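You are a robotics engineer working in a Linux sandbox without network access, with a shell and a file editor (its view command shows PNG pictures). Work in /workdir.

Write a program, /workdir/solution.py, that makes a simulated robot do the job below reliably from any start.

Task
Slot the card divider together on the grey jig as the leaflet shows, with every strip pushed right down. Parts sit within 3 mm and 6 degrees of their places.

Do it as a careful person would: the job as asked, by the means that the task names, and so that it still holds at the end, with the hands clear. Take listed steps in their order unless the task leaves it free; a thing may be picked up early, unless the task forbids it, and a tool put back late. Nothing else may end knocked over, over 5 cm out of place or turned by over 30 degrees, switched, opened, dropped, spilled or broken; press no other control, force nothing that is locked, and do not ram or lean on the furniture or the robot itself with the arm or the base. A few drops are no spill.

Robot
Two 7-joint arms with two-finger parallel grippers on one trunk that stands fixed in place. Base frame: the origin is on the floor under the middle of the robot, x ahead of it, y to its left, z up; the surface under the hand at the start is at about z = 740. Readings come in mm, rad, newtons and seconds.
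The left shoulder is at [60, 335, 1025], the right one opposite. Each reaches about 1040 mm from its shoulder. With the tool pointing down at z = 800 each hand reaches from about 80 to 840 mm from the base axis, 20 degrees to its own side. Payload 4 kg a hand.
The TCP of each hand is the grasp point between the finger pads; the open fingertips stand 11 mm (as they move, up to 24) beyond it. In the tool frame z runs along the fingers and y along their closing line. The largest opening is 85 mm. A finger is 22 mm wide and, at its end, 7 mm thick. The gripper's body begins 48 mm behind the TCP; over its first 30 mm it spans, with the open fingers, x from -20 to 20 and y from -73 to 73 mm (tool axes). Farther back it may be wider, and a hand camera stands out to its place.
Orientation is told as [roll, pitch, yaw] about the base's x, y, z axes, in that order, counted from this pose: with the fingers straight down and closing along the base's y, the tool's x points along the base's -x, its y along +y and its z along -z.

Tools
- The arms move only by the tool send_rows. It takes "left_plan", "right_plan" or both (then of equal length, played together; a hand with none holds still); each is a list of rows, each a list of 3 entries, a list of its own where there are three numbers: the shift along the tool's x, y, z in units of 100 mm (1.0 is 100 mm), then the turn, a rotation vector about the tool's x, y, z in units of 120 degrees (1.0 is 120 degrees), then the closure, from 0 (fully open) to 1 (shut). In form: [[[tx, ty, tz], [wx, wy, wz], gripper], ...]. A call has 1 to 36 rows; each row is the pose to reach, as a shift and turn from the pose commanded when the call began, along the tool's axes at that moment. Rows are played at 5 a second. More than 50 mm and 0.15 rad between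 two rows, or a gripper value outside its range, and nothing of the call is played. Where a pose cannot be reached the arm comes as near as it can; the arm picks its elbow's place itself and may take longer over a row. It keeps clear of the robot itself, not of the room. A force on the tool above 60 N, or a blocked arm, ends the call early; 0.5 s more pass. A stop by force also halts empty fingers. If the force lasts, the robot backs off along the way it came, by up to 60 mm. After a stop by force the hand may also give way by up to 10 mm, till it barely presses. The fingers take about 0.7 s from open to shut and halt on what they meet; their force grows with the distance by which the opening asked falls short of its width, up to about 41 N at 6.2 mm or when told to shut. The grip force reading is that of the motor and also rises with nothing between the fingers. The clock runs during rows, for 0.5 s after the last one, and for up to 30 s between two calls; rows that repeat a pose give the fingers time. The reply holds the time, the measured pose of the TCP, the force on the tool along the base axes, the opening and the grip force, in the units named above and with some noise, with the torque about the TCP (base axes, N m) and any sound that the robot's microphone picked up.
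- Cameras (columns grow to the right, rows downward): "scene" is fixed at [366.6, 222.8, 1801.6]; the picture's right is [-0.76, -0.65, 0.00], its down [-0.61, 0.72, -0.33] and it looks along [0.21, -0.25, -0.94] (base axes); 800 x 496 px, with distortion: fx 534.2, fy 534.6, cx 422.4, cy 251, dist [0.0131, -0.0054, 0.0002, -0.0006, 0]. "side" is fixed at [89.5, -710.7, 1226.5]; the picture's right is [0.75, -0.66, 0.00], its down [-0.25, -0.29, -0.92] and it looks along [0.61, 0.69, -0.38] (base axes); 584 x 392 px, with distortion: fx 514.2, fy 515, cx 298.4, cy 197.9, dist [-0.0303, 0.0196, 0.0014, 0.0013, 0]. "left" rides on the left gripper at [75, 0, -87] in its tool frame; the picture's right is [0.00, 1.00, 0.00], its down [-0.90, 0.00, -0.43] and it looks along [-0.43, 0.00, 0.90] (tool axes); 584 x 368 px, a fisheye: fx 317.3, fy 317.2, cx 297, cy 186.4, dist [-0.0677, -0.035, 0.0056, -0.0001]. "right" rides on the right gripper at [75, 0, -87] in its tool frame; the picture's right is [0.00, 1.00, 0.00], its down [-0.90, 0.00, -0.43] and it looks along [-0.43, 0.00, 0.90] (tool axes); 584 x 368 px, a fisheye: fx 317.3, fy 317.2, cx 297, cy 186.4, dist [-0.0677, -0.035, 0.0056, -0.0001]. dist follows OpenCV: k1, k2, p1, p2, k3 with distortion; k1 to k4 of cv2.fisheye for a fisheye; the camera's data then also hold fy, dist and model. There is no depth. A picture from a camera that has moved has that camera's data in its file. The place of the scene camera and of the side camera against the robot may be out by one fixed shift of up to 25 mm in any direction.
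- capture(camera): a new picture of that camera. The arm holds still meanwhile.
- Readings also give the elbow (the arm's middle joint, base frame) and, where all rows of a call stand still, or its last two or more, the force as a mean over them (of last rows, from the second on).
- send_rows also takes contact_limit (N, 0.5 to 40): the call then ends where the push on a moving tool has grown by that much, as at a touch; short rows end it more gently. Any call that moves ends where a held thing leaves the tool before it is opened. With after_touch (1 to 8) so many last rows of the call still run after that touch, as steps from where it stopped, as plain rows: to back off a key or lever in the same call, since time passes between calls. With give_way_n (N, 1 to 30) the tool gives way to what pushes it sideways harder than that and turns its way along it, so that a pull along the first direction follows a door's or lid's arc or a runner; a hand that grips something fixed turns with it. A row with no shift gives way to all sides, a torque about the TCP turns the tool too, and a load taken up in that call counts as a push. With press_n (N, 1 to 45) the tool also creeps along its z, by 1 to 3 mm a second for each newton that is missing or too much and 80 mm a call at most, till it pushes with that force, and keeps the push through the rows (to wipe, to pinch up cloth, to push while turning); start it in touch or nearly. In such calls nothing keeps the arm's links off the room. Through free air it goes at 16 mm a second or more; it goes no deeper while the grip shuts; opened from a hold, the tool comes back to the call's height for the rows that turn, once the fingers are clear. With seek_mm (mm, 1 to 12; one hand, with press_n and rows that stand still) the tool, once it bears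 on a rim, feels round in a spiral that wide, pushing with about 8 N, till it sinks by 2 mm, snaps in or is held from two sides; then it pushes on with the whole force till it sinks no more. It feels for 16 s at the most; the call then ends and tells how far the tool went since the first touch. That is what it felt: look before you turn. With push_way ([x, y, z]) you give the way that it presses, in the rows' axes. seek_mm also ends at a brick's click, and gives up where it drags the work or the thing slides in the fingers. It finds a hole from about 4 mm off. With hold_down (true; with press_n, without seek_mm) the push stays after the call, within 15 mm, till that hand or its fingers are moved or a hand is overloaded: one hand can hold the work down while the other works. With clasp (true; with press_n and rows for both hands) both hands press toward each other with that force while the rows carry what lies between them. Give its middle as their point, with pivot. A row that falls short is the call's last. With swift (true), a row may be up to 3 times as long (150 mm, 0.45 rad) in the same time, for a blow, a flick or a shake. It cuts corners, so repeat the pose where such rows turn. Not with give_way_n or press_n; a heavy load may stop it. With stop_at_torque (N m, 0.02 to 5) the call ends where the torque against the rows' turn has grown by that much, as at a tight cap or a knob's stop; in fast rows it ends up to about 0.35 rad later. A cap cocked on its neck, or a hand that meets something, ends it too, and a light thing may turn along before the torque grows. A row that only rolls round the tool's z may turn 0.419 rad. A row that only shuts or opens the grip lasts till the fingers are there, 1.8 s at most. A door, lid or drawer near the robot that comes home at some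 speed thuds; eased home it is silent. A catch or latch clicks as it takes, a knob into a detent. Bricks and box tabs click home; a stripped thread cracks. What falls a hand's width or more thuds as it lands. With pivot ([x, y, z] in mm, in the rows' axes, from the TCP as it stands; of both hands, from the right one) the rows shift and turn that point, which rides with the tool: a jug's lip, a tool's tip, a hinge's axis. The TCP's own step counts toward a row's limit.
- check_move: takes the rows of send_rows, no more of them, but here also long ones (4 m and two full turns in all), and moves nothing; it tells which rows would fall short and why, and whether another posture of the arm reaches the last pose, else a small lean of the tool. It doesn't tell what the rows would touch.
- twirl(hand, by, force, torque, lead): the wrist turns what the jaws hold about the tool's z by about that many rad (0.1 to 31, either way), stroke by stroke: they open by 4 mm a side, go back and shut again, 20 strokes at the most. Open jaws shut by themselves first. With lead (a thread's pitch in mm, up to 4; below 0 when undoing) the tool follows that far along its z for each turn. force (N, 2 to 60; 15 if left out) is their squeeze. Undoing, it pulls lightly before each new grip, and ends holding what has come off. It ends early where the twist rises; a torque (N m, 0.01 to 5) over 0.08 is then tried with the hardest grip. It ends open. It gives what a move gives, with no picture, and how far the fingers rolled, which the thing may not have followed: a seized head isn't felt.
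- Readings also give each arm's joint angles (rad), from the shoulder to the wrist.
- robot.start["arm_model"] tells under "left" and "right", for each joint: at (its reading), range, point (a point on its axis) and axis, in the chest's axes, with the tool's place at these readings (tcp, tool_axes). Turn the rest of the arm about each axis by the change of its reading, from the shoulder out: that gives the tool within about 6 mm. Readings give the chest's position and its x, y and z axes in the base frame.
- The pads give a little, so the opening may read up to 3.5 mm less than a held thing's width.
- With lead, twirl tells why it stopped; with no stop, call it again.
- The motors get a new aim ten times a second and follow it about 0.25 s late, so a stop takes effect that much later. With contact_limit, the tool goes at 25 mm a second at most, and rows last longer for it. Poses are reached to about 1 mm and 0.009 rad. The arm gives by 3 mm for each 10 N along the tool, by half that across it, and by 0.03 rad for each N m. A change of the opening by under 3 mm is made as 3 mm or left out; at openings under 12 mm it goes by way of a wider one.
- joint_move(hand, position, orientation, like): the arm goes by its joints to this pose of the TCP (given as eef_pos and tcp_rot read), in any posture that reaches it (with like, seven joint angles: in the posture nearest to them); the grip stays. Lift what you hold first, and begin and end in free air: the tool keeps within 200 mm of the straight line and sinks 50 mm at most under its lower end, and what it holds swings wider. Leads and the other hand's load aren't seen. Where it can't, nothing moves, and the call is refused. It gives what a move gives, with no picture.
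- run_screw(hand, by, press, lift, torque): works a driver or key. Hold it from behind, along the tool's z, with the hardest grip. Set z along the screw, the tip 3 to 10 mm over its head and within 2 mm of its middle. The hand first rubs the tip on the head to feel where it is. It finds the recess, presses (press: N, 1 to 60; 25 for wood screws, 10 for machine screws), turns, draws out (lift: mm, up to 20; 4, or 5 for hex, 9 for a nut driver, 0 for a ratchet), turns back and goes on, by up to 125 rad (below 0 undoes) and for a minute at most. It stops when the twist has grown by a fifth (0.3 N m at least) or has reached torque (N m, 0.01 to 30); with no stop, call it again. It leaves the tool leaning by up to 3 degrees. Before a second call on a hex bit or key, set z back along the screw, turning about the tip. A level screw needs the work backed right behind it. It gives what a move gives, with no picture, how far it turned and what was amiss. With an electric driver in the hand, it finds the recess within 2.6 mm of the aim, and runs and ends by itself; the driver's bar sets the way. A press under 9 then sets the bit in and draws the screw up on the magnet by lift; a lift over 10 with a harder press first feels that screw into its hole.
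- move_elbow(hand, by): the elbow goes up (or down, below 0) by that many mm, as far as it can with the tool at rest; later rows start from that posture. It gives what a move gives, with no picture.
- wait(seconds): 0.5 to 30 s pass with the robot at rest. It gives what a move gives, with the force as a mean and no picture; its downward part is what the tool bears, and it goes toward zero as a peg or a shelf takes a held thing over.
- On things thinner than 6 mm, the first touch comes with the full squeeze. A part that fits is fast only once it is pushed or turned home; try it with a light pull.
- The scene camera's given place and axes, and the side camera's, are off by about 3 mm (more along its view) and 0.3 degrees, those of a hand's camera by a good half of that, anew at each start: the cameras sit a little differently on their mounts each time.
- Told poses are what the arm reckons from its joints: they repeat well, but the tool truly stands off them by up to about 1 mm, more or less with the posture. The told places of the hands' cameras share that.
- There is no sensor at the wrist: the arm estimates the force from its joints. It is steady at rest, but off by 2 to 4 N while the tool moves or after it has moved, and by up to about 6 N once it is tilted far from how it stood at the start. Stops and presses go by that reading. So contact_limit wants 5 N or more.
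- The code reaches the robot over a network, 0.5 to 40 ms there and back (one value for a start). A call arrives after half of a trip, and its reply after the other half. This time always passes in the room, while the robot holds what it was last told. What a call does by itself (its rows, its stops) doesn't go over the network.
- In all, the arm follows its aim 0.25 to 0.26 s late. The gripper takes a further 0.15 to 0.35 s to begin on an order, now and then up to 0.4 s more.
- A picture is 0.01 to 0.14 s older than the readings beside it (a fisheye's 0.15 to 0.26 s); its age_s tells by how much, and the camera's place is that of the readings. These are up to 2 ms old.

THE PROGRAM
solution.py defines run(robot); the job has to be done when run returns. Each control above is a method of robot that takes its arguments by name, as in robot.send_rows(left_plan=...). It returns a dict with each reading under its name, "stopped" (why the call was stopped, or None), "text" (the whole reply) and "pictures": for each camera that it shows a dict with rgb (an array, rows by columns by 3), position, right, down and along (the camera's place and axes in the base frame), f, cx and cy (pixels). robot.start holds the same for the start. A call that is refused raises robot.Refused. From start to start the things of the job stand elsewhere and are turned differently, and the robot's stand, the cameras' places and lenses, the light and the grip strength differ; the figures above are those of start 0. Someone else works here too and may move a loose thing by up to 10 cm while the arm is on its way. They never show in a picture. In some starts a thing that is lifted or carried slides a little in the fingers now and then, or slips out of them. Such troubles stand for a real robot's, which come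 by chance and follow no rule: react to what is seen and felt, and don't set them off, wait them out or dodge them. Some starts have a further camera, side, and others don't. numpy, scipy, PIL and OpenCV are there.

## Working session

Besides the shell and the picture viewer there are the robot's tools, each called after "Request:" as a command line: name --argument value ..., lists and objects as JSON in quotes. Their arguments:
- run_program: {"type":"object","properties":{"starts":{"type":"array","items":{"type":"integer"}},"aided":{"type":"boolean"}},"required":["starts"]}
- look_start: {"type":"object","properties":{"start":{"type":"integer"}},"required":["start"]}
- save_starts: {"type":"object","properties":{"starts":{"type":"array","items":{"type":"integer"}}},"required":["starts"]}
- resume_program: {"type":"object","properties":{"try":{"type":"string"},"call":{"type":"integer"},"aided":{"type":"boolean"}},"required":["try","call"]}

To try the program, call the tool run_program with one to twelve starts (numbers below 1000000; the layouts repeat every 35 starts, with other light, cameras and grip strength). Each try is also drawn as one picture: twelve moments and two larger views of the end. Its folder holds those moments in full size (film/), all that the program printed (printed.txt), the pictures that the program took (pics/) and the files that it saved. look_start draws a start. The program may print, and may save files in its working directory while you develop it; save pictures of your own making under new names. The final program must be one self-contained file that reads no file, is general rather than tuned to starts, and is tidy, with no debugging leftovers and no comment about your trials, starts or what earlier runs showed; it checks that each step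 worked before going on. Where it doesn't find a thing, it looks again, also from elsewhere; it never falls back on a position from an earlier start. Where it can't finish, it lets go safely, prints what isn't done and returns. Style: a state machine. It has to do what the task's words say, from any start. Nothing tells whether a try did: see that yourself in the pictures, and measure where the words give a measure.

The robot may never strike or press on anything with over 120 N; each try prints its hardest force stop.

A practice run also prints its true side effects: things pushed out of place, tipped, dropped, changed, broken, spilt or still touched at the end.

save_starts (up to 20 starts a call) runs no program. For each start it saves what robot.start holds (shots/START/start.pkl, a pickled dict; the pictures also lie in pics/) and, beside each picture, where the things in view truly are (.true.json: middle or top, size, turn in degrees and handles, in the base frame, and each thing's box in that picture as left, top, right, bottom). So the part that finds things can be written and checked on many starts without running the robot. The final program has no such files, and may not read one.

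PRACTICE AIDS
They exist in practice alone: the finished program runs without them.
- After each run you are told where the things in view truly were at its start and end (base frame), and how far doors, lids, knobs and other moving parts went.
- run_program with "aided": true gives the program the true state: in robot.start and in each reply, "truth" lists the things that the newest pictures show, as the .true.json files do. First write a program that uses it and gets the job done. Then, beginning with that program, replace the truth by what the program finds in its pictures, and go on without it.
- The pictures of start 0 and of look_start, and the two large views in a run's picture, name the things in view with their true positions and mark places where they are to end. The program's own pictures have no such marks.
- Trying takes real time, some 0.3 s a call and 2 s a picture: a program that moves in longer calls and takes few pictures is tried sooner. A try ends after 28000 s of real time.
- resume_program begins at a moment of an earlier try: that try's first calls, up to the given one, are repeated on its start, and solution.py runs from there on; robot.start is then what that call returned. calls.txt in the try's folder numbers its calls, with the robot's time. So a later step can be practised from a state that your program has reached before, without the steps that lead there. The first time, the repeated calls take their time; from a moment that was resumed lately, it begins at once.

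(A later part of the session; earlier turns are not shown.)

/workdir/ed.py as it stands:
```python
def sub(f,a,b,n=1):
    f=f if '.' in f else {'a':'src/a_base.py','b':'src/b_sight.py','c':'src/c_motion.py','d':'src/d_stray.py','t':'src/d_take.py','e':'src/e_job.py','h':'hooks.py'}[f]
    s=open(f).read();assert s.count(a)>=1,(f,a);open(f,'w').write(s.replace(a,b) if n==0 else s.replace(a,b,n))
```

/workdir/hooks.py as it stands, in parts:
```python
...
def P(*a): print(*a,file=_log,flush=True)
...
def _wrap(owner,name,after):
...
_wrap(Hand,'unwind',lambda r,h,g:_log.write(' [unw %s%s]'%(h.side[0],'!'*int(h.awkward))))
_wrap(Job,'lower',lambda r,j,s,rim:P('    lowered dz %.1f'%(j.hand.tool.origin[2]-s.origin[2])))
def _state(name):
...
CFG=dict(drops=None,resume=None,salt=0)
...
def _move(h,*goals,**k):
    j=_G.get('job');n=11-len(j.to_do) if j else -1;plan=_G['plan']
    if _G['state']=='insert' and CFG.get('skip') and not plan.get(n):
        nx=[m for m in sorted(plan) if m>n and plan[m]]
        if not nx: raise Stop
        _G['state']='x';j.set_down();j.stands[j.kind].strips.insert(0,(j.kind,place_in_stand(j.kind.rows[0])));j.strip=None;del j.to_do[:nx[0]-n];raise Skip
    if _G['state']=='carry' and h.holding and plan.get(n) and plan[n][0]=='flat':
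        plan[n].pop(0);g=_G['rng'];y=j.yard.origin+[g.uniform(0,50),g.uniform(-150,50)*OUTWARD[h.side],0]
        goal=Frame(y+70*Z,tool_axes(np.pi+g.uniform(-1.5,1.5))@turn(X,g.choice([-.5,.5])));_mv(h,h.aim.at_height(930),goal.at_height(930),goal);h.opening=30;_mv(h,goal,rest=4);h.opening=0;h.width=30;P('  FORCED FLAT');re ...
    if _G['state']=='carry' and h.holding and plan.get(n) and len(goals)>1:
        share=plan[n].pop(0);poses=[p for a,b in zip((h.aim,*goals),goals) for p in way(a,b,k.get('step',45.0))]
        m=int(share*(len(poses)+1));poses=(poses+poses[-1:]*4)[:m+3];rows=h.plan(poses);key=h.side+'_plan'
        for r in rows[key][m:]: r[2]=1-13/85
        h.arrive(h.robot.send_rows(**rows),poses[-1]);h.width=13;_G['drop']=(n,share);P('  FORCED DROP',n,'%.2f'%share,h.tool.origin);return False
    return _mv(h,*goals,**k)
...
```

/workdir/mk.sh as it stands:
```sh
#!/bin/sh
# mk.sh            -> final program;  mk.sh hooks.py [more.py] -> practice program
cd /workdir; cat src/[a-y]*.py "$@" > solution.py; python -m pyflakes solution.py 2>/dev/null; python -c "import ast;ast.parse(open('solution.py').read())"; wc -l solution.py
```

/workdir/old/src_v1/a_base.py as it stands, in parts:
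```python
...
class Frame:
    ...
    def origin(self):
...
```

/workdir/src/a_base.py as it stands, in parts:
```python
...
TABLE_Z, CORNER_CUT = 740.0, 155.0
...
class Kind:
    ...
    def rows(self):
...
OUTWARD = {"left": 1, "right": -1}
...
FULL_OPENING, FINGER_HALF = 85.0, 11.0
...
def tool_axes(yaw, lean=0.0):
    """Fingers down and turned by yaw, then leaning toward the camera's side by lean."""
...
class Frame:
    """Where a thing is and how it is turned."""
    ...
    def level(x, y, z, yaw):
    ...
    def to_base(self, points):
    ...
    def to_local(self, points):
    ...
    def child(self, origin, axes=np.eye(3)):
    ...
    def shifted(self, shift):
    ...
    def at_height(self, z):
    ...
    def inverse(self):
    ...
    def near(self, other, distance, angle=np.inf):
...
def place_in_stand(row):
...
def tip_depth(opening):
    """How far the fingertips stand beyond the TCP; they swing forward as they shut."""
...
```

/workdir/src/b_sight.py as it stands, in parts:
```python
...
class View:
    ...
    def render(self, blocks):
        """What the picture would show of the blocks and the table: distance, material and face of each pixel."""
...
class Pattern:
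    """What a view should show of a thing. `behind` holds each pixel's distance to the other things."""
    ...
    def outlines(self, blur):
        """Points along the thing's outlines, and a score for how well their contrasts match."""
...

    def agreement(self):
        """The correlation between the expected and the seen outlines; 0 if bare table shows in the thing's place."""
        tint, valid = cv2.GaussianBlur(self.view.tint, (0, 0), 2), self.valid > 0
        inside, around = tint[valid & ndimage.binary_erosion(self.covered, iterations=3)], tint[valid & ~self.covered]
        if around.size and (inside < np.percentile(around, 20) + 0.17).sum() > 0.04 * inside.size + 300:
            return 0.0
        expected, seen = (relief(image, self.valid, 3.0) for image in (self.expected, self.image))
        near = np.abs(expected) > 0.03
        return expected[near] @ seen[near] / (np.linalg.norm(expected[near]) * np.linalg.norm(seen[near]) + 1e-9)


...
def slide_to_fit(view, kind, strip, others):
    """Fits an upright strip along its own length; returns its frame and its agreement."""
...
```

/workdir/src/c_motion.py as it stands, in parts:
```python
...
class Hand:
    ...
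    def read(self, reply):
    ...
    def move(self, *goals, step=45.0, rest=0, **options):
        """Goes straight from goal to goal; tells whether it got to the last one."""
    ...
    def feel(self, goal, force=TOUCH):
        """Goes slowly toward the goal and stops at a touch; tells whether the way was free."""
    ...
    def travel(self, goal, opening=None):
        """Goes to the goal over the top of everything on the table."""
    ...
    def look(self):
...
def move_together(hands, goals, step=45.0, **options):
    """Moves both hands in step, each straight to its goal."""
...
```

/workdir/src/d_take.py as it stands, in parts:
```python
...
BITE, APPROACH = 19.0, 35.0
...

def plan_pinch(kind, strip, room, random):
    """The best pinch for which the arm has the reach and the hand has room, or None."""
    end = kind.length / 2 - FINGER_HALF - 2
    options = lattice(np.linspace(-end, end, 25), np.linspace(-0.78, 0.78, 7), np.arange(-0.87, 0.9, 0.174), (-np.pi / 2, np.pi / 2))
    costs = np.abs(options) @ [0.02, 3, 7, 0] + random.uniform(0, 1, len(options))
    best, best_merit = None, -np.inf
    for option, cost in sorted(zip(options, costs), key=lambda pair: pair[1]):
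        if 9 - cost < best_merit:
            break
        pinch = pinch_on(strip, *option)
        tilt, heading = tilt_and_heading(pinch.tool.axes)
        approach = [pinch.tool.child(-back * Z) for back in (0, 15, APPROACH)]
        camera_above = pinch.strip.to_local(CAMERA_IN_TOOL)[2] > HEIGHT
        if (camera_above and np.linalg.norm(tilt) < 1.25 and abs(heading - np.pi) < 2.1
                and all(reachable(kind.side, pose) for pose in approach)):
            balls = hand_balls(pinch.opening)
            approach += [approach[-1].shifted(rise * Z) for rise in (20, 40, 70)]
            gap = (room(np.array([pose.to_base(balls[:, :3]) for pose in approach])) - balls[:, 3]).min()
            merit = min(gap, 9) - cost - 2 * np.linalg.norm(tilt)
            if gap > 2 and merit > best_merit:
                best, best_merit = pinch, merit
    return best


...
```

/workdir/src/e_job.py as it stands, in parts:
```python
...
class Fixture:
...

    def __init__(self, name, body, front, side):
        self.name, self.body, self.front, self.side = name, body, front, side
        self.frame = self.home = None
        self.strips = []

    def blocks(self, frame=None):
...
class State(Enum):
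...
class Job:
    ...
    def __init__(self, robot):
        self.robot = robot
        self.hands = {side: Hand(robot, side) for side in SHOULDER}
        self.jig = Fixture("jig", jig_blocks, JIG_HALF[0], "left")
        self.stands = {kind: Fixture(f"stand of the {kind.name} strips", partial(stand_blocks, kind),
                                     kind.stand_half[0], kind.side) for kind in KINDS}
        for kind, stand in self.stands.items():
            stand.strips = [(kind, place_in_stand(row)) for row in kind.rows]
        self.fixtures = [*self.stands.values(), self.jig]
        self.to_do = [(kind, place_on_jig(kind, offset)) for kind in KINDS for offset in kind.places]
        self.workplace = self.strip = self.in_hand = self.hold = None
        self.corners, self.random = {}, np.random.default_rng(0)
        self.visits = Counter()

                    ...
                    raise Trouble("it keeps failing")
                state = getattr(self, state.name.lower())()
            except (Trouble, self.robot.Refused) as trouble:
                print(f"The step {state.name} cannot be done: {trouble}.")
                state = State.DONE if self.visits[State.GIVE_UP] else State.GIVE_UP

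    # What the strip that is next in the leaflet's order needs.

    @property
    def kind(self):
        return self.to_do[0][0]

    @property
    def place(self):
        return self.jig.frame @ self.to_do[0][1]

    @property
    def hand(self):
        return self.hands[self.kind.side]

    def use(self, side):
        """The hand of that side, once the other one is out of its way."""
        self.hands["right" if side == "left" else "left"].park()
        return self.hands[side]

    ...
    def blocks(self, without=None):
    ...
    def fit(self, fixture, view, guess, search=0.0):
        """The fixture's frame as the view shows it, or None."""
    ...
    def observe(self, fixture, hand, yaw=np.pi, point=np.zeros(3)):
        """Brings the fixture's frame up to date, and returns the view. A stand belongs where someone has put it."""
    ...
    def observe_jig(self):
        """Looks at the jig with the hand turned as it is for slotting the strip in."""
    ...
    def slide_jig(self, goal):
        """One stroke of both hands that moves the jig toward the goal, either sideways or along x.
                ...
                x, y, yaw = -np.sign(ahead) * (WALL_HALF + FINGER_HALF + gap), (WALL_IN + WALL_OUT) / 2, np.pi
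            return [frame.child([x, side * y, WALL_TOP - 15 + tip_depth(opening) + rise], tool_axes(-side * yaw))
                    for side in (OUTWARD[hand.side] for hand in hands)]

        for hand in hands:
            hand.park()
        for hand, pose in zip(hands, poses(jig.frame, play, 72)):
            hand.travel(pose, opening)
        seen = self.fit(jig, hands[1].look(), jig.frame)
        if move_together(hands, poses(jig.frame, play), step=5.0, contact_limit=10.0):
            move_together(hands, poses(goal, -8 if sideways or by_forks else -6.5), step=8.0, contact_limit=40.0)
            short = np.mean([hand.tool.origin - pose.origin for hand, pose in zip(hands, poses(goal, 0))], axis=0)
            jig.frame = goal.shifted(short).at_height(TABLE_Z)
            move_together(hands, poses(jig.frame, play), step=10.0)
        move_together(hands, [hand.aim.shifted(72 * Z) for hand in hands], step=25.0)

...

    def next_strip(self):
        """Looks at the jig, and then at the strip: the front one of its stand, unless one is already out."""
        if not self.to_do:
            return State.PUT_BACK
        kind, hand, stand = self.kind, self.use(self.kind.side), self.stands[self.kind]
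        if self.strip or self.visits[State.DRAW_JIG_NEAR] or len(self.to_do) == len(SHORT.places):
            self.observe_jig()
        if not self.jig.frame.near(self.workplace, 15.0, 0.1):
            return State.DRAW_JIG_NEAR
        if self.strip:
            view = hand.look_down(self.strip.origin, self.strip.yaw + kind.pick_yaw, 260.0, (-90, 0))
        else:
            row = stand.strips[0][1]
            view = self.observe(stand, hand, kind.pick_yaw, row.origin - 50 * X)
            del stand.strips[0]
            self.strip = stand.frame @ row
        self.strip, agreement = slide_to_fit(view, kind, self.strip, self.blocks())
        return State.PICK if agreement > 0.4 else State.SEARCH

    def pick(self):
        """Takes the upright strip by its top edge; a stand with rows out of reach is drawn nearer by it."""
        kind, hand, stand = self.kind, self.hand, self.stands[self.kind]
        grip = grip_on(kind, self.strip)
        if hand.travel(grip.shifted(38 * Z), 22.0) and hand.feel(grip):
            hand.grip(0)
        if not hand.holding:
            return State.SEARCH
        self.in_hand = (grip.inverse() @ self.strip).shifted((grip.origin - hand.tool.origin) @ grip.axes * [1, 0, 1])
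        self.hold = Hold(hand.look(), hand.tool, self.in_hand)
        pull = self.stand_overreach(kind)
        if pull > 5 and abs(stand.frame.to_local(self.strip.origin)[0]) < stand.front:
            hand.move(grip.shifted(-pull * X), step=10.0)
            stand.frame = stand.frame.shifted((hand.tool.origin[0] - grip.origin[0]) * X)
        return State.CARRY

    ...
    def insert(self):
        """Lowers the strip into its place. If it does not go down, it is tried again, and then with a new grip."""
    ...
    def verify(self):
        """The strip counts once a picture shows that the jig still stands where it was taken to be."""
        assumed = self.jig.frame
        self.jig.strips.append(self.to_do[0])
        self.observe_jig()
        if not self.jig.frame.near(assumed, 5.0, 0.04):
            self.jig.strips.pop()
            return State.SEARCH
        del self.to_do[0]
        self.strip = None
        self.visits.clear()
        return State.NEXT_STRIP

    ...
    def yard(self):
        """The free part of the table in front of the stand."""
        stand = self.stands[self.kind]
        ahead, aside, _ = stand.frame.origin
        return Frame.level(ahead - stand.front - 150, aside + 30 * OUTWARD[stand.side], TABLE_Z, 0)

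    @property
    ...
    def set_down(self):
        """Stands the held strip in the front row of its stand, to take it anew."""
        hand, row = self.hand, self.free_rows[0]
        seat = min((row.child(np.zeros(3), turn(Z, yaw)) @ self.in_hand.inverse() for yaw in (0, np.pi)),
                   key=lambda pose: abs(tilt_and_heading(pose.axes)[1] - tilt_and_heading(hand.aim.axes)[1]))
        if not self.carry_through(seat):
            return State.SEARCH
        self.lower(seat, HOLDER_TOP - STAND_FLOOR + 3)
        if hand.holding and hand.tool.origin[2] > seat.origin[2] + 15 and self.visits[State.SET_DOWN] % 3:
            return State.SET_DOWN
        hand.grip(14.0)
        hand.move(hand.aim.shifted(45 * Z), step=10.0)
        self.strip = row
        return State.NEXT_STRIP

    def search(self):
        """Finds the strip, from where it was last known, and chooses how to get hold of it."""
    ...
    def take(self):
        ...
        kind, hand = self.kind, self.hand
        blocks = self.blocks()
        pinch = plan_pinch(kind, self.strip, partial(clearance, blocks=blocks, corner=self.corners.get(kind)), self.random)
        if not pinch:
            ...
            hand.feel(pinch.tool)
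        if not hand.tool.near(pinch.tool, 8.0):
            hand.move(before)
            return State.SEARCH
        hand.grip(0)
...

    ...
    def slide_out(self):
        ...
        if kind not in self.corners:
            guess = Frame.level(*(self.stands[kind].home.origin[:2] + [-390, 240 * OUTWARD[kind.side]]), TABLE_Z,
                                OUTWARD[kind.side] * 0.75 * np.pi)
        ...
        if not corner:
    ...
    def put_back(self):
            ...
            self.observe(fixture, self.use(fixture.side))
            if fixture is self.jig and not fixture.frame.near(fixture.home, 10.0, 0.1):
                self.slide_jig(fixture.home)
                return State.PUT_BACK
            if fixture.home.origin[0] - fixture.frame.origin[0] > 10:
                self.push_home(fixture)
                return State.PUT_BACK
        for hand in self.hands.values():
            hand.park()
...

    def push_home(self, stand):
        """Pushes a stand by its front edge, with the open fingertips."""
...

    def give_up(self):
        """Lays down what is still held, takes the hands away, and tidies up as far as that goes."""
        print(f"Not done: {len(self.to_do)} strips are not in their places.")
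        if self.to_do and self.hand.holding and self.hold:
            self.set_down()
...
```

```bash
cd /workdir && python - <<'E'
from ed import sub
s=open('src/e_job.py').read()
i=s.index('    def next_strip(self');k=s.index('    def pick(self')
s=s[:i]+'''    def next_strip(self):
        """Looks at the jig, unless that has just been done, and then at the front strip of the stand."""
        if not self.to_do:
            return State.PUT_BACK
        kind, hand, stand = self.kind, self.use(self.kind.side), self.stand
        if self.visits[State.NEXT_STRIP] > 1 or len(stand.strips) == len(kind.places):
            self.observe_jig()
        if not self.jig.frame.near(self.workplace, 15.0, 0.1):
            return State.DRAW_JIG_NEAR
        view = self.observe(stand, hand, kind.pick_yaw, stand.strips[0][1].origin - 50 * X)
        row = stand.frame @ stand.strips.pop(0)[1]
        self.strip, agreement = slide_to_fit(view, kind, row, self.blocks())
        return State.PICK if agreement > 0.4 else State.SEARCH

'''+s[k:]
i=s.index('    def push_home(self');k=s.index('    def give_up(self')
s=s[:i]+'''    def push_home(self, stand, heading):
        """Pushes a stand by an edge, along x or y, with the open fingertips."""
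        hand = self.hands[stand.side]
        edge = -heading * (np.abs(heading[:2]) @ stand.half + FINGER_HALF)
        contact = Frame(edge + (2.5 + tip_depth(FULL_OPENING)) * Z, tool_axes(np.pi + heading[1] * np.pi / 2))
        before = stand.frame @ contact.shifted(-12 * heading)
        if hand.travel(before.shifted(35 * Z), FULL_OPENING) and hand.feel(before):
            goal = stand.home.shifted((stand.frame.origin - stand.home.origin) * X * abs(heading[1]))
            hand.feel(goal @ contact, 15.0)
            stand.frame = goal.shifted(hand.tool.origin - goal.to_base(contact.origin)).at_height(TABLE_Z)
            hand.move(hand.aim.shifted(-15 * heading))

'''+s[k:]
open('src/e_job.py','w').write(s)
sub('e','''            if fixture is self.jig and not fixture.frame.near(fixture.home, 10.0, 0.1):
                self.slide_jig(fixture.home)
                return State.PUT_BACK
            if fixture.home.origin[0] - fixture.frame.origin[0] > 10:
                self.push_home(fixture)
                return State.PUT_BACK
''','''            ahead, aside, _ = fixture.home.origin - fixture.frame.origin
            if fixture is self.jig and not fixture.frame.near(fixture.home, 10.0, 0.1):
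                self.slide_jig(fixture.home)
                return State.PUT_BACK
            if ahead > 12 or abs(aside) > 25:
                self.push_home(fixture, np.sign(aside) * Y if abs(aside) > 25 else X)
                return State.PUT_BACK
''')
sub('e',"def __init__(self, name, body, front, side):\n        self.name, self.body, self.front, self.side = name, body, front, side","def __init__(self, name, body, half, side):\n        self.name, self.body, self.half, self.side = name, body, half, side")
sub('e','JIG_HALF[0], "left")','JIG_HALF, "left")')
sub('e','kind.stand_half[0], kind.side)','kind.stand_half, kind.side)')
sub('e','''        if pull > 5 and abs(stand.frame.to_local(self.strip.origin)[0]) < stand.front:''','''        if pull > 5:''')
sub('e',"kind, hand, stand = self.kind, self.hand, self.stands[self.kind]","kind, hand, stand = self.kind, self.hand, self.stand",0)
sub('e','''    def use(self, side):''','''    @property
    def stand(self):
        return self.stands[self.kind]

    def use(self, side):''')
sub('e','''        stand = self.stands[self.kind]
        ahead, aside, _ = stand.frame.origin
        return Frame.level(ahead - stand.front - 150, aside + 30 * OUTWARD[stand.side], TABLE_Z, 0)
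''','''        return self.stand.frame.shifted([-self.stand.half[0] - 150, 30 * OUTWARD[self.kind.side], 0])
''')
sub('e','''        stand = self.stands[self.kind]
        return [stand.frame @ place_in_stand(row) for row in self.kind.rows[:len(self.kind.rows) - len(stand.strips)]]
''','''        return [self.stand.frame @ place_in_stand(row) for row in self.kind.rows[:len(self.kind.rows) - len(self.stand.strips)]]

    def book_in_stand(self, row):
        self.stand.strips.insert(0, (self.kind, self.stand.frame.inverse() @ row))
''')
sub('e','''        self.strip = row
        return State.NEXT_STRIP

    def search''','''        self.book_in_stand(row)
        return State.NEXT_STRIP

    def search''')
sub('e','''                self.strip = row
                return''','''                self.book_in_stand(row)
                return''')
sub('e',"        self.strip = None\n        self.visits.clear()","        self.visits.clear()")
sub('e',"self.hand.holding and self.hold:","self.hand.holding and self.in_hand:")
sub('e',"self.stands[kind].home.origin[:2]","self.stand.home.origin[:2]")
sub('e',"""        seen = self.fit(jig, hands[1].look(), jig.frame)
        if move_together(""","""        view = hands[1].look()
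        gone = Pattern(view, jig.blocks(), view.render(self.blocks(jig))[0]).vacant()
        if not gone and move_together(""")
sub('b','''    def agreement(self):
        """The correlation between the expected and the seen outlines; 0 if bare table shows in the thing's place."""
        tint, valid = cv2.GaussianBlur(self.view.tint, (0, 0), 2), self.valid > 0
        inside, around = tint[valid & ndimage.binary_erosion(self.covered, iterations=3)], tint[valid & ~self.covered]
        if around.size and (inside < np.percentile(around, 20) + 0.17).sum() > 0.04 * inside.size + 300:
            return 0.0
''','''    def vacant(self):
        """Whether bare table shows in the thing's place."""
        tint, valid = cv2.GaussianBlur(self.view.tint, (0, 0), 2), self.valid > 0
        inside, around = tint[valid & ndimage.binary_erosion(self.covered, iterations=3)], tint[valid & ~self.covered]
        return around.size > 0 and (inside < np.percentile(around, 20) + 0.17).sum() > 0.04 * inside.size + 300

    def agreement(self):
        """The correlation between the expected and the seen outlines."""
        if self.vacant():
            return 0.0
''')
sub('t',"def plan_pinch(kind, strip, room, random):\n    \"\"\"The best pinch for which the arm has the reach and the hand has room, or None.\"\"\"","def plan_pinch(kind, strip, room, random, variety):\n    \"\"\"The best pinch for which the arm has the reach and the hand has room, or None; with more variety, a less usual one.\"\"\"")
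sub('t',"random.uniform(0, 1, len(options))","random.uniform(0, variety, len(options))")
sub('e',"""        blocks = self.blocks()
        pinch = plan_pinch(kind, self.strip, partial(clearance, blocks=blocks, corner=self.corners.get(kind)), self.random)""","""        room = partial(clearance, blocks=self.blocks(), corner=self.corners.get(kind))
        pinch = plan_pinch(kind, self.strip, room, self.random, self.visits[State.TAKE] ** 2)""")
sub('e',"""        if not hand.tool.near(pinch.tool, 8.0):
            hand.move(before)
""","""        if not hand.tool.near(pinch.tool, 8.0):
            hand.move(hand.aim.child(-APPROACH * Z))
""")
sub('h',"j.set_down();j.stands[j.kind].strips.insert(0,(j.kind,place_in_stand(j.kind.rows[0])));j.strip=None;","j.set_down();")
sub('h',"_wrap(Job,'lower'","""def _vac(r,p):
    if _G['state'] in('draw_jig_near','put_back') or r:
        tint,valid=cv2.GaussianBlur(p.view.tint,(0,0),2),p.valid>0;i,a=tint[valid&ndimage.binary_erosion(p.covered,iterations=3)],tint[valid&~p.covered]
        P('    vac #%d %.2f'%(p.view.index,(i<np.percentile(a,20)+0.17).sum()/(0.04*i.size+300)))
_wrap(Pattern,'vacant',_vac)
_wrap(Job,'lower'""")
E
cat > cfg.py <<'E'
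CFG['drops']=lambda g:{int(n):[g.uniform(0.0,1)] for n in list(g.choice(5,3,replace=False))+list(5+g.choice(6,3,replace=False))}
PATIENCE=15
E
./mk.sh hooks.py cfg.py
```

```text
1493 solution.py
```

Request:
run_program --starts '[405,406,407,408,409,410,411,412]' --aided true

```text
start 405: the program ran to its end; ended at 1612 s after 621 calls; force stops 0; side effects: dv long4 is still touched; picture: runs/037_start405/film.png
truly, at the start (base frame, mm): divider jig middle [678.0, -84.0, 763.0], turned -90.0 degrees; long divider strip middle [605.0, 227.0, 781.0], turned -88.0 degrees; long divider strip middle [643.0, 228.0, 781.0], turned -88.0 degrees; long divider strip middle [681.0, 229.0, 781.0], turned -88.0 degrees; long divider strip middle [719.0, 231.0, 781.0], turned -88.0 degrees; long divider strip middle [757.0, 232.0, 781.0], turned -88.0 degrees; short divider strip middle [583.0, -375.0, 781.0], turned -90.0 degrees; short divider strip middle [621.0, -375.0, 781.0], turned -90.0 degrees; short divider strip middle [659.0, -375.0, 781.0], turned -90.0 degrees; short divider strip middle [697.0, -375.0, 781.0], turned -90.0 degrees; short divider strip middle [735.0, -375.0, 781.0], turned -90.0 degrees; short divider strip middle [773.0, -375.0, 781.0], turned -90.0 degrees; long strip stand middle [681.0, 229.0, 755.0], turned -88.0 degrees; short strip stand middle [678.0, -375.0, 755.0], turned -90.0 degrees
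truly, at the end (base frame, mm): divider jig middle [508.0, -84.0, 763.0], turned -90.0 degrees; long divider strip middle [584.0, -83.0, 795.0], turned -90.0 degrees; long divider strip middle [546.0, -84.0, 795.0], turned -90.0 degrees; long divider strip middle [508.0, -83.0, 795.0], turned -90.0 degrees; long divider strip middle [529.0, 226.0, 745.0], turned -91.0 degrees; long divider strip middle [733.0, 231.0, 781.0], turned -88.0 degrees; short divider strip middle [583.0, -375.0, 781.0], turned -90.0 degrees; short divider strip middle [621.0, -375.0, 781.0], turned -90.0 degrees; short divider strip middle [659.0, -375.0, 781.0], turned -90.0 degrees; short divider strip middle [697.0, -375.0, 781.0], turned -90.0 degrees; short divider strip middle [735.0, -375.0, 781.0], turned -90.0 degrees; short divider strip middle [773.0, -375.0, 781.0], turned -90.0 degrees; long strip stand middle [657.0, 229.0, 755.0], turned -88.0 degrees; short strip stand middle [678.0, -375.0, 755.0], turned -90.0 degrees
The step SEARCH cannot be done: it keeps failing.
Not done: 8 strips are not in their places.
The step PUT_BACK cannot be done: it keeps failing.

start 406: the program ran to its end; ended at 2723 s after 1054 calls; force stops 0; side effects: none; picture: runs/037_start406/film.png
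truly, at the start (base frame, mm): divider jig middle [678.0, -34.0, 763.0], turned -90.0 degrees; long divider strip middle [594.0, 304.0, 781.0], turned -95.0 degrees; long divider strip middle [632.0, 301.0, 781.0], turned -95.0 degrees; long divider strip middle [670.0, 297.0, 781.0], turned -95.0 degrees; long divider strip middle [708.0, 294.0, 781.0], turned -95.0 degrees; long divider strip middle [745.0, 290.0, 781.0], turned -95.0 degrees; short divider strip middle [583.0, -325.0, 781.0], turned -90.0 degrees; short divider strip middle [621.0, -325.0, 781.0], turned -90.0 degrees; short divider strip middle [659.0, -325.0, 781.0], turned -90.0 degrees; short divider strip middle [697.0, -325.0, 781.0], turned -90.0 degrees; short divider strip middle [735.0, -325.0, 781.0], turned -90.0 degrees; short divider strip middle [773.0, -325.0, 781.0], turned -90.0 degrees; short strip stand middle [678.0, -325.0, 755.0], turned -90.0 degrees; long strip stand middle [670.0, 297.0, 755.0], turned -95.0 degrees
truly, at the end (base frame, mm): divider jig middle [679.0, -35.0, 763.0], turned -90.0 degrees; long divider strip middle [755.0, -35.0, 795.0], turned 90.0 degrees; long divider strip middle [717.0, -35.0, 795.0], turned -90.0 degrees; long divider strip middle [679.0, -35.0, 795.0], turned -90.0 degrees; long divider strip middle [641.0, -35.0, 795.0], turned -90.0 degrees; long divider strip middle [602.0, -35.0, 795.0], turned 90.0 degrees; short divider strip middle [679.0, 61.0, 795.0], turned 180.0 degrees; short divider strip middle [678.0, -130.0, 795.0], turned 180.0 degrees; short divider strip middle [679.0, 22.0, 795.0], turned 180.0 degrees; short divider strip middle [679.0, -16.0, 795.0], turned 180.0 degrees; short divider strip middle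 [679.0, -54.0, 795.0], turned 180.0 degrees; short divider strip middle [678.0, -92.0, 795.0], turned 180.0 degrees; short strip stand middle [677.0, -325.0, 755.0], turned -91.0 degrees; long strip stand middle [667.0, 297.0, 755.0], turned -97.0 degrees

start 407: the program ran to its end; ended at 2296 s after 915 calls; force stops 0; side effects: none; picture: runs/037_start407/film.png
truly, at the start (base frame, mm): divider jig middle [678.0, -34.0, 763.0], turned -90.0 degrees; long divider strip middle [592.0, 294.0, 781.0], turned -93.0 degrees; long divider strip middle [630.0, 291.0, 781.0], turned -93.0 degrees; long divider strip middle [668.0, 289.0, 781.0], turned -93.0 degrees; long divider strip middle [706.0, 287.0, 781.0], turned -93.0 degrees; long divider strip middle [743.0, 284.0, 781.0], turned -93.0 degrees; short divider strip middle [583.0, -325.0, 781.0], turned -90.0 degrees; short divider strip middle [621.0, -325.0, 781.0], turned -90.0 degrees; short divider strip middle [659.0, -325.0, 781.0], turned -90.0 degrees; short divider strip middle [697.0, -325.0, 781.0], turned -90.0 degrees; short divider strip middle [735.0, -325.0, 781.0], turned -90.0 degrees; short divider strip middle [773.0, -325.0, 781.0], turned -90.0 degrees; short strip stand middle [678.0, -325.0, 755.0], turned -90.0 degrees; long strip stand middle [668.0, 289.0, 755.0], turned -93.0 degrees
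truly, at the end (base frame, mm): divider jig middle [680.0, -34.0, 763.0], turned -90.0 degrees; long divider strip middle [718.0, -34.0, 795.0], turned -90.0 degrees; long divider strip middle [756.0, -34.0, 795.0], turned -90.0 degrees; long divider strip middle [680.0, -34.0, 795.0], turned -90.0 degrees; long divider strip middle [642.0, -34.0, 795.0], turned -90.0 degrees; long divider strip middle [604.0, -34.0, 795.0], turned -90.0 degrees; short divider strip middle [680.0, 62.0, 795.0], turned 180.0 degrees; short divider strip middle [679.0, -130.0, 795.0], turned 0.0 degrees; short divider strip middle [680.0, 23.0, 795.0], turned 180.0 degrees; short divider strip middle [680.0, -15.0, 795.0], turned 180.0 degrees; short divider strip middle [680.0, -53.0, 795.0], turned 180.0 degrees; short divider strip middle [680.0, -92.0, 795.0], turned 180.0 degrees; short strip stand middle [680.0, -324.0, 755.0], turned -90.0 degrees; long strip stand middle [666.0, 288.0, 755.0], turned -94.0 degrees

start 408: the program ran to its end; ended at 347 s after 140 calls; force stops 0; side effects: none; picture: runs/037_start408/film.png
truly, at the start (base frame, mm): divider jig middle [628.0, -84.0, 763.0], turned -90.0 degrees; long divider strip middle [544.0, 259.0, 781.0], turned -93.0 degrees; long divider strip middle [582.0, 257.0, 781.0], turned -93.0 degrees; long divider strip middle [620.0, 255.0, 781.0], turned -93.0 degrees; long divider strip middle [658.0, 253.0, 781.0], turned -93.0 degrees; long divider strip middle [696.0, 251.0, 781.0], turned -93.0 degrees; short divider strip middle [533.0, -375.0, 781.0], turned -90.0 degrees; short divider strip middle [571.0, -375.0, 781.0], turned -90.0 degrees; short divider strip middle [609.0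, -375.0, 781.0], turned -90.0 degrees; short divider strip middle [647.0, -375.0, 781.0], turned -90.0 degrees; short divider strip middle [685.0, -375.0, 781.0], turned -90.0 degrees; short divider strip middle [723.0, -375.0, 781.0], turned -90.0 degrees; short strip stand middle [628.0, -375.0, 755.0], turned -90.0 degrees; long strip stand middle [620.0, 255.0, 755.0], turned -93.0 degrees
truly, at the end (base frame, mm): divider jig middle [629.0, -84.0, 763.0], turned -90.0 degrees; long divider strip middle [575.0, 255.0, 797.0], turned -93.0 degrees; long divider strip middle [580.0, 254.0, 794.0], turned -92.0 degrees; long divider strip middle [625.0, 257.0, 781.0], turned -88.0 degrees; long divider strip middle [663.0, 259.0, 781.0], turned -88.0 degrees; long divider strip middle [701.0, 260.0, 781.0], turned -88.0 degrees; short divider strip middle [533.0, -375.0, 781.0], turned -90.0 degrees; short divider strip middle [571.0, -375.0, 781.0], turned -90.0 degrees; short divider strip middle [609.0, -375.0, 781.0], turned -90.0 degrees; short divider strip middle [647.0, -375.0, 781.0], turned -90.0 degrees; short divider strip middle [685.0, -375.0, 781.0], turned -90.0 degrees; short divider strip middle [723.0, -375.0, 781.0], turned -90.0 degrees; short strip stand middle [628.0, -375.0, 755.0], turned -90.0 degrees; long strip stand middle [625.0, 259.0, 755.0], turned -88.0 degrees
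The step SEARCH cannot be done: a long strip has fallen and is not to be seen.
Not done: 11 strips are not in their places.

start 409: the program ran to its end; ended at 2237 s after 901 calls; force stops 0; side effects: dv short5 is still touched; picture: runs/037_start409/film.png
truly, at the start (base frame, mm): divider jig middle [678.0, -134.0, 763.0], turned -90.0 degrees; long divider strip middle [608.0, 201.0, 781.0], turned -94.0 degrees; long divider strip middle [646.0, 199.0, 781.0], turned -94.0 degrees; long divider strip middle [684.0, 196.0, 781.0], turned -94.0 degrees; long divider strip middle [722.0, 193.0, 781.0], turned -94.0 degrees; long divider strip middle [760.0, 190.0, 781.0], turned -94.0 degrees; short divider strip middle [583.0, -425.0, 781.0], turned -90.0 degrees; short divider strip middle [621.0, -425.0, 781.0], turned -90.0 degrees; short divider strip middle [659.0, -425.0, 781.0], turned -90.0 degrees; short divider strip middle [697.0, -425.0, 781.0], turned -90.0 degrees; short divider strip middle [735.0, -425.0, 781.0], turned -90.0 degrees; short divider strip middle [773.0, -425.0, 781.0], turned -90.0 degrees; short strip stand middle [678.0, -425.0, 755.0], turned -90.0 degrees; long strip stand middle [684.0, 196.0, 755.0], turned -94.0 degrees
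truly, at the end (base frame, mm): divider jig middle [466.0, -134.0, 763.0], turned -90.0 degrees; long divider strip middle [542.0, -133.0, 795.0], turned -90.0 degrees; long divider strip middle [504.0, -133.0, 795.0], turned -90.0 degrees; long divider strip middle [466.0, -134.0, 795.0], turned -90.0 degrees; long divider strip middle [428.0, -134.0, 795.0], turned -90.0 degrees; long divider strip middle [390.0, -134.0, 795.0], turned -90.0 degrees; short divider strip middle [466.0, -39.0, 795.0], turned -180.0 degrees; short divider strip middle [467.0, -229.0, 795.0], turned -180.0 degrees; short divider strip middle [466.0, -77.0, 795.0], turned -180.0 degrees; short divider strip middle [467.0, -114.0, 795.0], turned -180.0 degrees; short divider strip middle [509.0, -447.0, 745.0], turned -89.0 degrees; short divider strip middle [745.0, -433.0, 781.0], turned -88.0 degrees; short strip stand middle [650.0, -436.0, 755.0], turned -88.0 degrees
The step SLIDE_OUT cannot be done: it keeps failing.
Not done: 2 strips are not in their places.
The step PUT_BACK cannot be done: it keeps failing.

start 410: the program ran to its end; ended at 46 s after 20 calls; force stops 0; side effects: none; picture: runs/037_start410/film.png
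truly, at the start (base frame, mm): divider jig middle [728.0, -134.0, 763.0], turned -90.0 degrees; long divider strip middle [649.0, 217.0, 781.0], turned -98.0 degrees; long divider strip middle [687.0, 212.0, 781.0], turned -98.0 degrees; long divider strip middle [724.0, 207.0, 781.0], turned -98.0 degrees; long divider strip middle [762.0, 202.0, 781.0], turned -98.0 degrees; long divider strip middle [800.0, 197.0, 781.0], turned -98.0 degrees; short divider strip middle [633.0, -425.0, 781.0], turned -90.0 degrees; short divider strip middle [671.0, -425.0, 781.0], turned -90.0 degrees; short divider strip middle [709.0, -425.0, 781.0], turned -90.0 degrees; short divider strip middle [747.0, -425.0, 781.0], turned -90.0 degrees; short divider strip middle [785.0, -425.0, 781.0], turned -90.0 degrees; short divider strip middle [823.0, -425.0, 781.0], turned -90.0 degrees; short strip stand middle [728.0, -425.0, 755.0], turned -90.0 degrees; long strip stand middle [724.0, 207.0, 755.0], turned -98.0 degrees
truly, at the end (base frame, mm): divider jig middle [728.0, -134.0, 763.0], turned -90.0 degrees; long divider strip middle [649.0, 217.0, 781.0], turned -98.0 degrees; long divider strip middle [687.0, 212.0, 781.0], turned -98.0 degrees; long divider strip middle [724.0, 207.0, 781.0], turned -98.0 degrees; long divider strip middle [762.0, 202.0, 781.0], turned -98.0 degrees; long divider strip middle [800.0, 197.0, 781.0], turned -98.0 degrees; short divider strip middle [633.0, -425.0, 781.0], turned -90.0 degrees; short divider strip middle [671.0, -425.0, 781.0], turned -90.0 degrees; short divider strip middle [709.0, -425.0, 781.0], turned -90.0 degrees; short divider strip middle [747.0, -425.0, 781.0], turned -90.0 degrees; short divider strip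 middle [785.0, -425.0, 781.0], turned -90.0 degrees; short divider strip middle [823.0, -425.0, 781.0], turned -90.0 degrees; short strip stand middle [728.0, -425.0, 755.0], turned -90.0 degrees
The step SURVEY cannot be done: the stand of the short strips is not to be seen.
Not done: 11 strips are not in their places.

start 411: the program ran to its end; ended at 1911 s after 780 calls; force stops 0; side effects: none; picture: runs/037_start411/film.png
truly, at the start (base frame, mm): divider jig middle [678.0, -84.0, 763.0], turned -90.0 degrees; long divider strip middle [611.0, 248.0, 781.0], turned -89.0 degrees; long divider strip middle [649.0, 248.0, 781.0], turned -89.0 degrees; long divider strip middle [687.0, 249.0, 781.0], turned -89.0 degrees; long divider strip middle [725.0, 250.0, 781.0], turned -89.0 degrees; long divider strip middle [763.0, 251.0, 781.0], turned -89.0 degrees; short divider strip middle [583.0, -375.0, 781.0], turned -90.0 degrees; short divider strip middle [621.0, -375.0, 781.0], turned -90.0 degrees; short divider strip middle [659.0, -375.0, 781.0], turned -90.0 degrees; short divider strip middle [697.0, -375.0, 781.0], turned -90.0 degrees; short divider strip middle [735.0, -375.0, 781.0], turned -90.0 degrees; short divider strip middle [773.0, -375.0, 781.0], turned -90.0 degrees; short strip stand middle [678.0, -375.0, 755.0], turned -90.0 degrees
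truly, at the end (base frame, mm): divider jig middle [676.0, -84.0, 763.0], turned -90.0 degrees; long divider strip middle [752.0, -84.0, 795.0], turned -90.0 degrees; long divider strip middle [714.0, -84.0, 795.0], turned 90.0 degrees; long divider strip middle [676.0, -84.0, 795.0], turned -90.0 degrees; long divider strip middle [638.0, -84.0, 795.0], turned -90.0 degrees; long divider strip middle [600.0, -85.0, 795.0], turned -90.0 degrees; short divider strip middle [675.0, 11.0, 795.0], turned -180.0 degrees; short divider strip middle [676.0, -180.0, 795.0], turned -180.0 degrees; short divider strip middle [675.0, -27.0, 795.0], turned -180.0 degrees; short divider strip middle [675.0, -65.0, 795.0], turned -180.0 degrees; short divider strip middle [676.0, -103.0, 795.0], turned -180.0 degrees; short divider strip middle [676.0, -141.0, 795.0], turned -180.0 degrees; short strip stand middle [678.0, -375.0, 755.0], turned -90.0 degrees; long strip stand middle [687.0, 249.0, 755.0], turned -89.0 degrees

start 412: the program ran to its end; ended at 1746 s after 729 calls; force stops 0; side effects: none; picture: runs/037_start412/film.png
truly, at the start (base frame, mm): divider jig middle [678.0, 16.0, 763.0], turned -90.0 degrees; long divider strip middle [614.0, 332.0, 781.0], turned -82.0 degrees; long divider strip middle [652.0, 337.0, 781.0], turned -82.0 degrees; long divider strip middle [690.0, 342.0, 781.0], turned -82.0 degrees; long divider strip middle [727.0, 348.0, 781.0], turned -82.0 degrees; long divider strip middle [765.0, 353.0, 781.0], turned -82.0 degrees; short divider strip middle [583.0, -275.0, 781.0], turned -90.0 degrees; short divider strip middle [621.0, -275.0, 781.0], turned -90.0 degrees; short divider strip middle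 [659.0, -275.0, 781.0], turned -90.0 degrees; short divider strip middle [697.0, -275.0, 781.0], turned -90.0 degrees; short divider strip middle [735.0, -275.0, 781.0], turned -90.0 degrees; short divider strip middle [773.0, -275.0, 781.0], turned -90.0 degrees; long strip stand middle [690.0, 342.0, 755.0], turned -82.0 degrees; short strip stand middle [678.0, -275.0, 755.0], turned -90.0 degrees
truly, at the end (base frame, mm): divider jig middle [677.0, 17.0, 763.0], turned -90.0 degrees; long divider strip middle [753.0, 18.0, 795.0], turned -90.0 degrees; long divider strip middle [715.0, 17.0, 795.0], turned -89.0 degrees; long divider strip middle [677.0, 16.0, 795.0], turned -89.0 degrees; long divider strip middle [639.0, 16.0, 795.0], turned 91.0 degrees; long divider strip middle [601.0, 15.0, 795.0], turned -90.0 degrees; short divider strip middle [676.0, 112.0, 795.0], turned -179.0 degrees; short divider strip middle [677.0, -79.0, 795.0], turned -179.0 degrees; short divider strip middle [676.0, 74.0, 795.0], turned -179.0 degrees; short divider strip middle [676.0, 36.0, 795.0], turned -179.0 degrees; short divider strip middle [677.0, -2.0, 795.0], turned 1.0 degrees; short divider strip middle [677.0, -40.0, 795.0], turned -179.0 degrees; long strip stand middle [688.0, 343.0, 755.0], turned -82.0 degrees; short strip stand middle [678.0, -275.0, 755.0], turned -90.0 degrees
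```

```bash
cd /workdir && python sq.py 037
```

```text
037_start405 END todo 8 t 1612.0
   0 sCJnpc!(drop 0.42)S[.70 z41 u0]npciPv
   2 npc!(drop 0.91)S[.71 z41 u0]npc!S[.71 z41 u0]npciPv
   3 npc!S[.79 z33 u92]TDDDnS[.41 z18 u115]T>S[.48 z6 u96]T=S[.46 z7 u96]T=S[.49 z7 u96]T=S[.53 z6 u94]o=oS[.49 z6 u95]T=S[.56 z6 u96]T=S[.55 z6 u95]T=S[.49 z6 u96]T=S[.61 z6 u96]T=S[.55 z6 u95]T=S[.59 z5 u96]T=S[.65 z6 u95]T=S[.64 z6 u95]T=GIVEUPBBBBBBBBBBBBBBB
037_start406 END todo 0 t 2722.7
   0 sCJnpc(drop 0.57)S[.33 z54 u89]T>S[.55 z16 u103]T=S[.40 z16 u102]T=S[.40 z16 u101]T>S[.44 z7 u86]T>S[.87 z7 u85]T>S[.15 z5 u89]T>S[.10 z2 u90]oo=o=o=oTS[.09 z2 u90]oTDnpciPv
   1 npciciDnpciciDnpciPv
   3 npc(drop 0.44)S[.97 z2 u90]o=ooo=o=oo=oTDnpciPv
   4 npc(drop 0.58)S[.93 z2 u89]o=ooo=o=oS[.92 z2 u90]o=oTDnpciPv
   5 npc(drop 0.14)S[.72 z33 u2]TDnpciPv
   9 npc(drop 0.72)S[.28 z92 u89]TDnpciPv
   10 npc(drop 0.30)S[.75 z4 u94]o=oS[.78 z6 u97]T=S[.79 z2 u92]o=ooo=o=oTDnpciPv
   11 nBBB
037_start407 END todo 0 t 2296.2
   0 sCJnpc(drop 0.25)S[.72 z56 u37]T!S[.51 z55 u50]T>S[.61 z42 u63]T=S[.72 z42 u65]T=S[.76 z44 u59]T>S[.81 z44 u56]TDnS[.48 z2 u90]o=oo=oTDDnS[.44 z2 u90]o=oo=o=oTDnpciPv
   1 nS[.23 z3 u90]o=ooo=o=oTD!S[.68 z5 u94]o=o=oo=oTDnpc(drop 0.59)S[.75 z61 u14]TDnpciPv
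   3 npc(drop 0.85)S[.84 z70 u8]TDnpciPv
   6 npc(drop 0.73)S[.05 z27 u56]TDnpciPv
   7 npc(drop 0.27)S[.64 z32 u1]TDnpciPv
   9 npc!(drop 0.45)S[.73 z41 u0]npciPv
   11 nBBBB
037_start408 END todo 11 t 347.2
   0 sCJnpc(drop 0.29)S[.73 z56 u37]T!S[.40 z55 u7][.43 z55 u8][.34 z55 u7][.25 z202 u121 ERR188]GIVEUPBB
037_start409 END todo 2 t 2237.4
   0 sCJnpc(drop 0.17)S[.74 z2 u90]o=ooo=o=oTDnpciPv
   1 npc(drop 0.47)S[.91 z57 u12]TDnpciPv
   3 npc(drop 0.44)S[.56 z2 u90]ooo=o=oTDnpciPv
   5 npc(drop 0.90)S[.69 z55 u0]Pv
   7 npc(drop 0.78)S[.76 z90 u37]TDnpciPv
   9 npc(drop 0.37)S[.93 z3 u88]o=oS[.95 z6 u82]T=S[.88 z4 u87]o=oS[.00 z5 u85]o=oS[.02 z6 u83]T=S[.86 z5 u86]o=oS[.03 z3 u90]o=oS[.05 z3 u89]o=oS[.05 z5 u85]T=S[.11 z3 u90]o=oS[.07 z3 u90]o=GIVEUPBBBBBBBBBBBBBBB
037_start410 END todo 11 t 45.6
   0 sGIVEUP
037_start411 END todo 0 t 1910.9
   0 sCJnpc(drop 0.09)S[.68 z41 u0]npciPv
   1 npc(drop 0.26)S[.80 z2 u90]o=ooo=o=o=oTDnpciPv
   2 npc(drop 0.69)S[.96 z77 u11]TDnpciPv
   3 npc!S[.70 z41 u0]npciPv
   6 npc(drop 0.72)S[.23 z16 u80]T>S[.74 z2 u89]o=o=oooo=o=oTDnpciPv
   8 npc(drop 0.77)S[.27 z94 u92]TDnpciciPv
   9 npc(drop 0.84)S[.24 z93 u92]T=S[.21 z122 u124 ERR33][.14 z86 u36 ERR210][.14 z45 u9 ERR7][.17 z92 u89]TDnpciPv
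   11 nBBBB
037_start412 END todo 0 t 1746.1
   1 npc(drop 0.47)S[.90 z60 u13]TDnpciPv
   2 npc(drop 0.01)S[.63 z41 u0]npciPv
   3 npc(drop 0.33)S[.66 z2 u90]o=ooo=o=oTS[.44 z2 u91]o=oTDnpciPv
   7 npc(drop 0.89)S[.60 z88 u22]TDnpciPv
   8 npc(drop 0.11)S[.58 z35 u39]TDnpciPv
   9 npc(drop 0.30)S[.76 z5 u92]o=oS[.73 z7 u99]T>S[.71 z3 u95]o=ooo=o=oTDnpciPv
   11 nBBBB
```

```bash
cd /workdir && cat runs/037_start410/log.txt | cut -c1-170; cat dump.py; python dump.py runs/037_start410 3 0.7 0 1 2 3 4 5
```

```text
plan {0: [0.9525101913438176], 4: [0.14821577278629816], 1: [0.06622880224400929], 9: [0.8766353868272516], 6: [0.7669988557295482], 8: [0.8074613031070774]}
SURVEY n=0 t=0 cpu=1
 [unw l] [unw r]    locate #0 (722.1 207.8 745.0 | -7.71) 0.72 true [724.0, 207.0, 755.0] yaw -8.0 tilt 0 z [740.0, 770.0]
    vac #1 1.28
    locate #1 (415.4 -87.1 744.5 | 28.05) 0.00 true [724.0, 207.0, 755.0] yaw -8.0 tilt 0 z [740.0, 770.0]
    vac #2 1.03
    locate #2 (351.6 -437.2 741.0 | -35.76) 0.00 true [728.0, -425.0, 755.0] yaw 0.0 tilt 0 z [740.0, 770.0]
    vac #3 1.04
    locate #3 (347.4 -204.9 740.0 | 22.42) 0.00 true [728.0, -425.0, 755.0] yaw 0.0 tilt 0 z [740.0, 770.0]
    vac #4 1.44
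    locate #4 (331.0 -33.1 733.5 | 28.42) 0.00 true [724.0, 207.0, 755.0] yaw -8.0 tilt 0 z [740.0, 770.0]
    locate #5 (1062.3 -300.4 745.0 | -22.85) 0.06 true [728.0, -425.0, 755.0] yaw 0.0 tilt 0 z [740.0, 770.0]
GIVE_UP n=0 t=36 cpu=9
END todo 11 t 45.6 shift [array([0., 0., 0.]), array([0., 0., 0.])] [('(722.1 207.8 740.0 | -7.71)', None), (None, None), (None, None)]
import sys,pickle,cv2,numpy as np
def sheet(ims,out,cols,scale=1.0):
    ims=[cv2.resize(i,None,fx=scale,fy=scale,interpolation=cv2.INTER_CUBIC if scale>1 else cv2.INTER_AREA) for i in ims]
    h=max(i.shape[0] for i in ims);w=max(i.shape[1] for i in ims);rows=(len(ims)+cols-1)//cols
    M=np.zeros((rows*h,cols*w,3),np.uint8)
    for k,i in enumerate(ims):
        if i.ndim==2: i=np.dstack([i]*3)
        M[k//cols*h:k//cols*h+i.shape[0],k%cols*w:k%cols*w+i.shape[1]]=i[...,::-1]
    cv2.imwrite(out,M)
if __name__=='__main__':
    s=pickle.load(open(sys.argv[1]+'/shots.pkl','rb'))
    if len(sys.argv)==2: print([(i,x['tag'],x['side'][0],x.get('n')) for i,x in enumerate(s)])
    else: sheet([s[int(i)]['pic']['rgb'] for i in sys.argv[4:]],'v/a.png',int(sys.argv[2]),float(sys.argv[3]))
```

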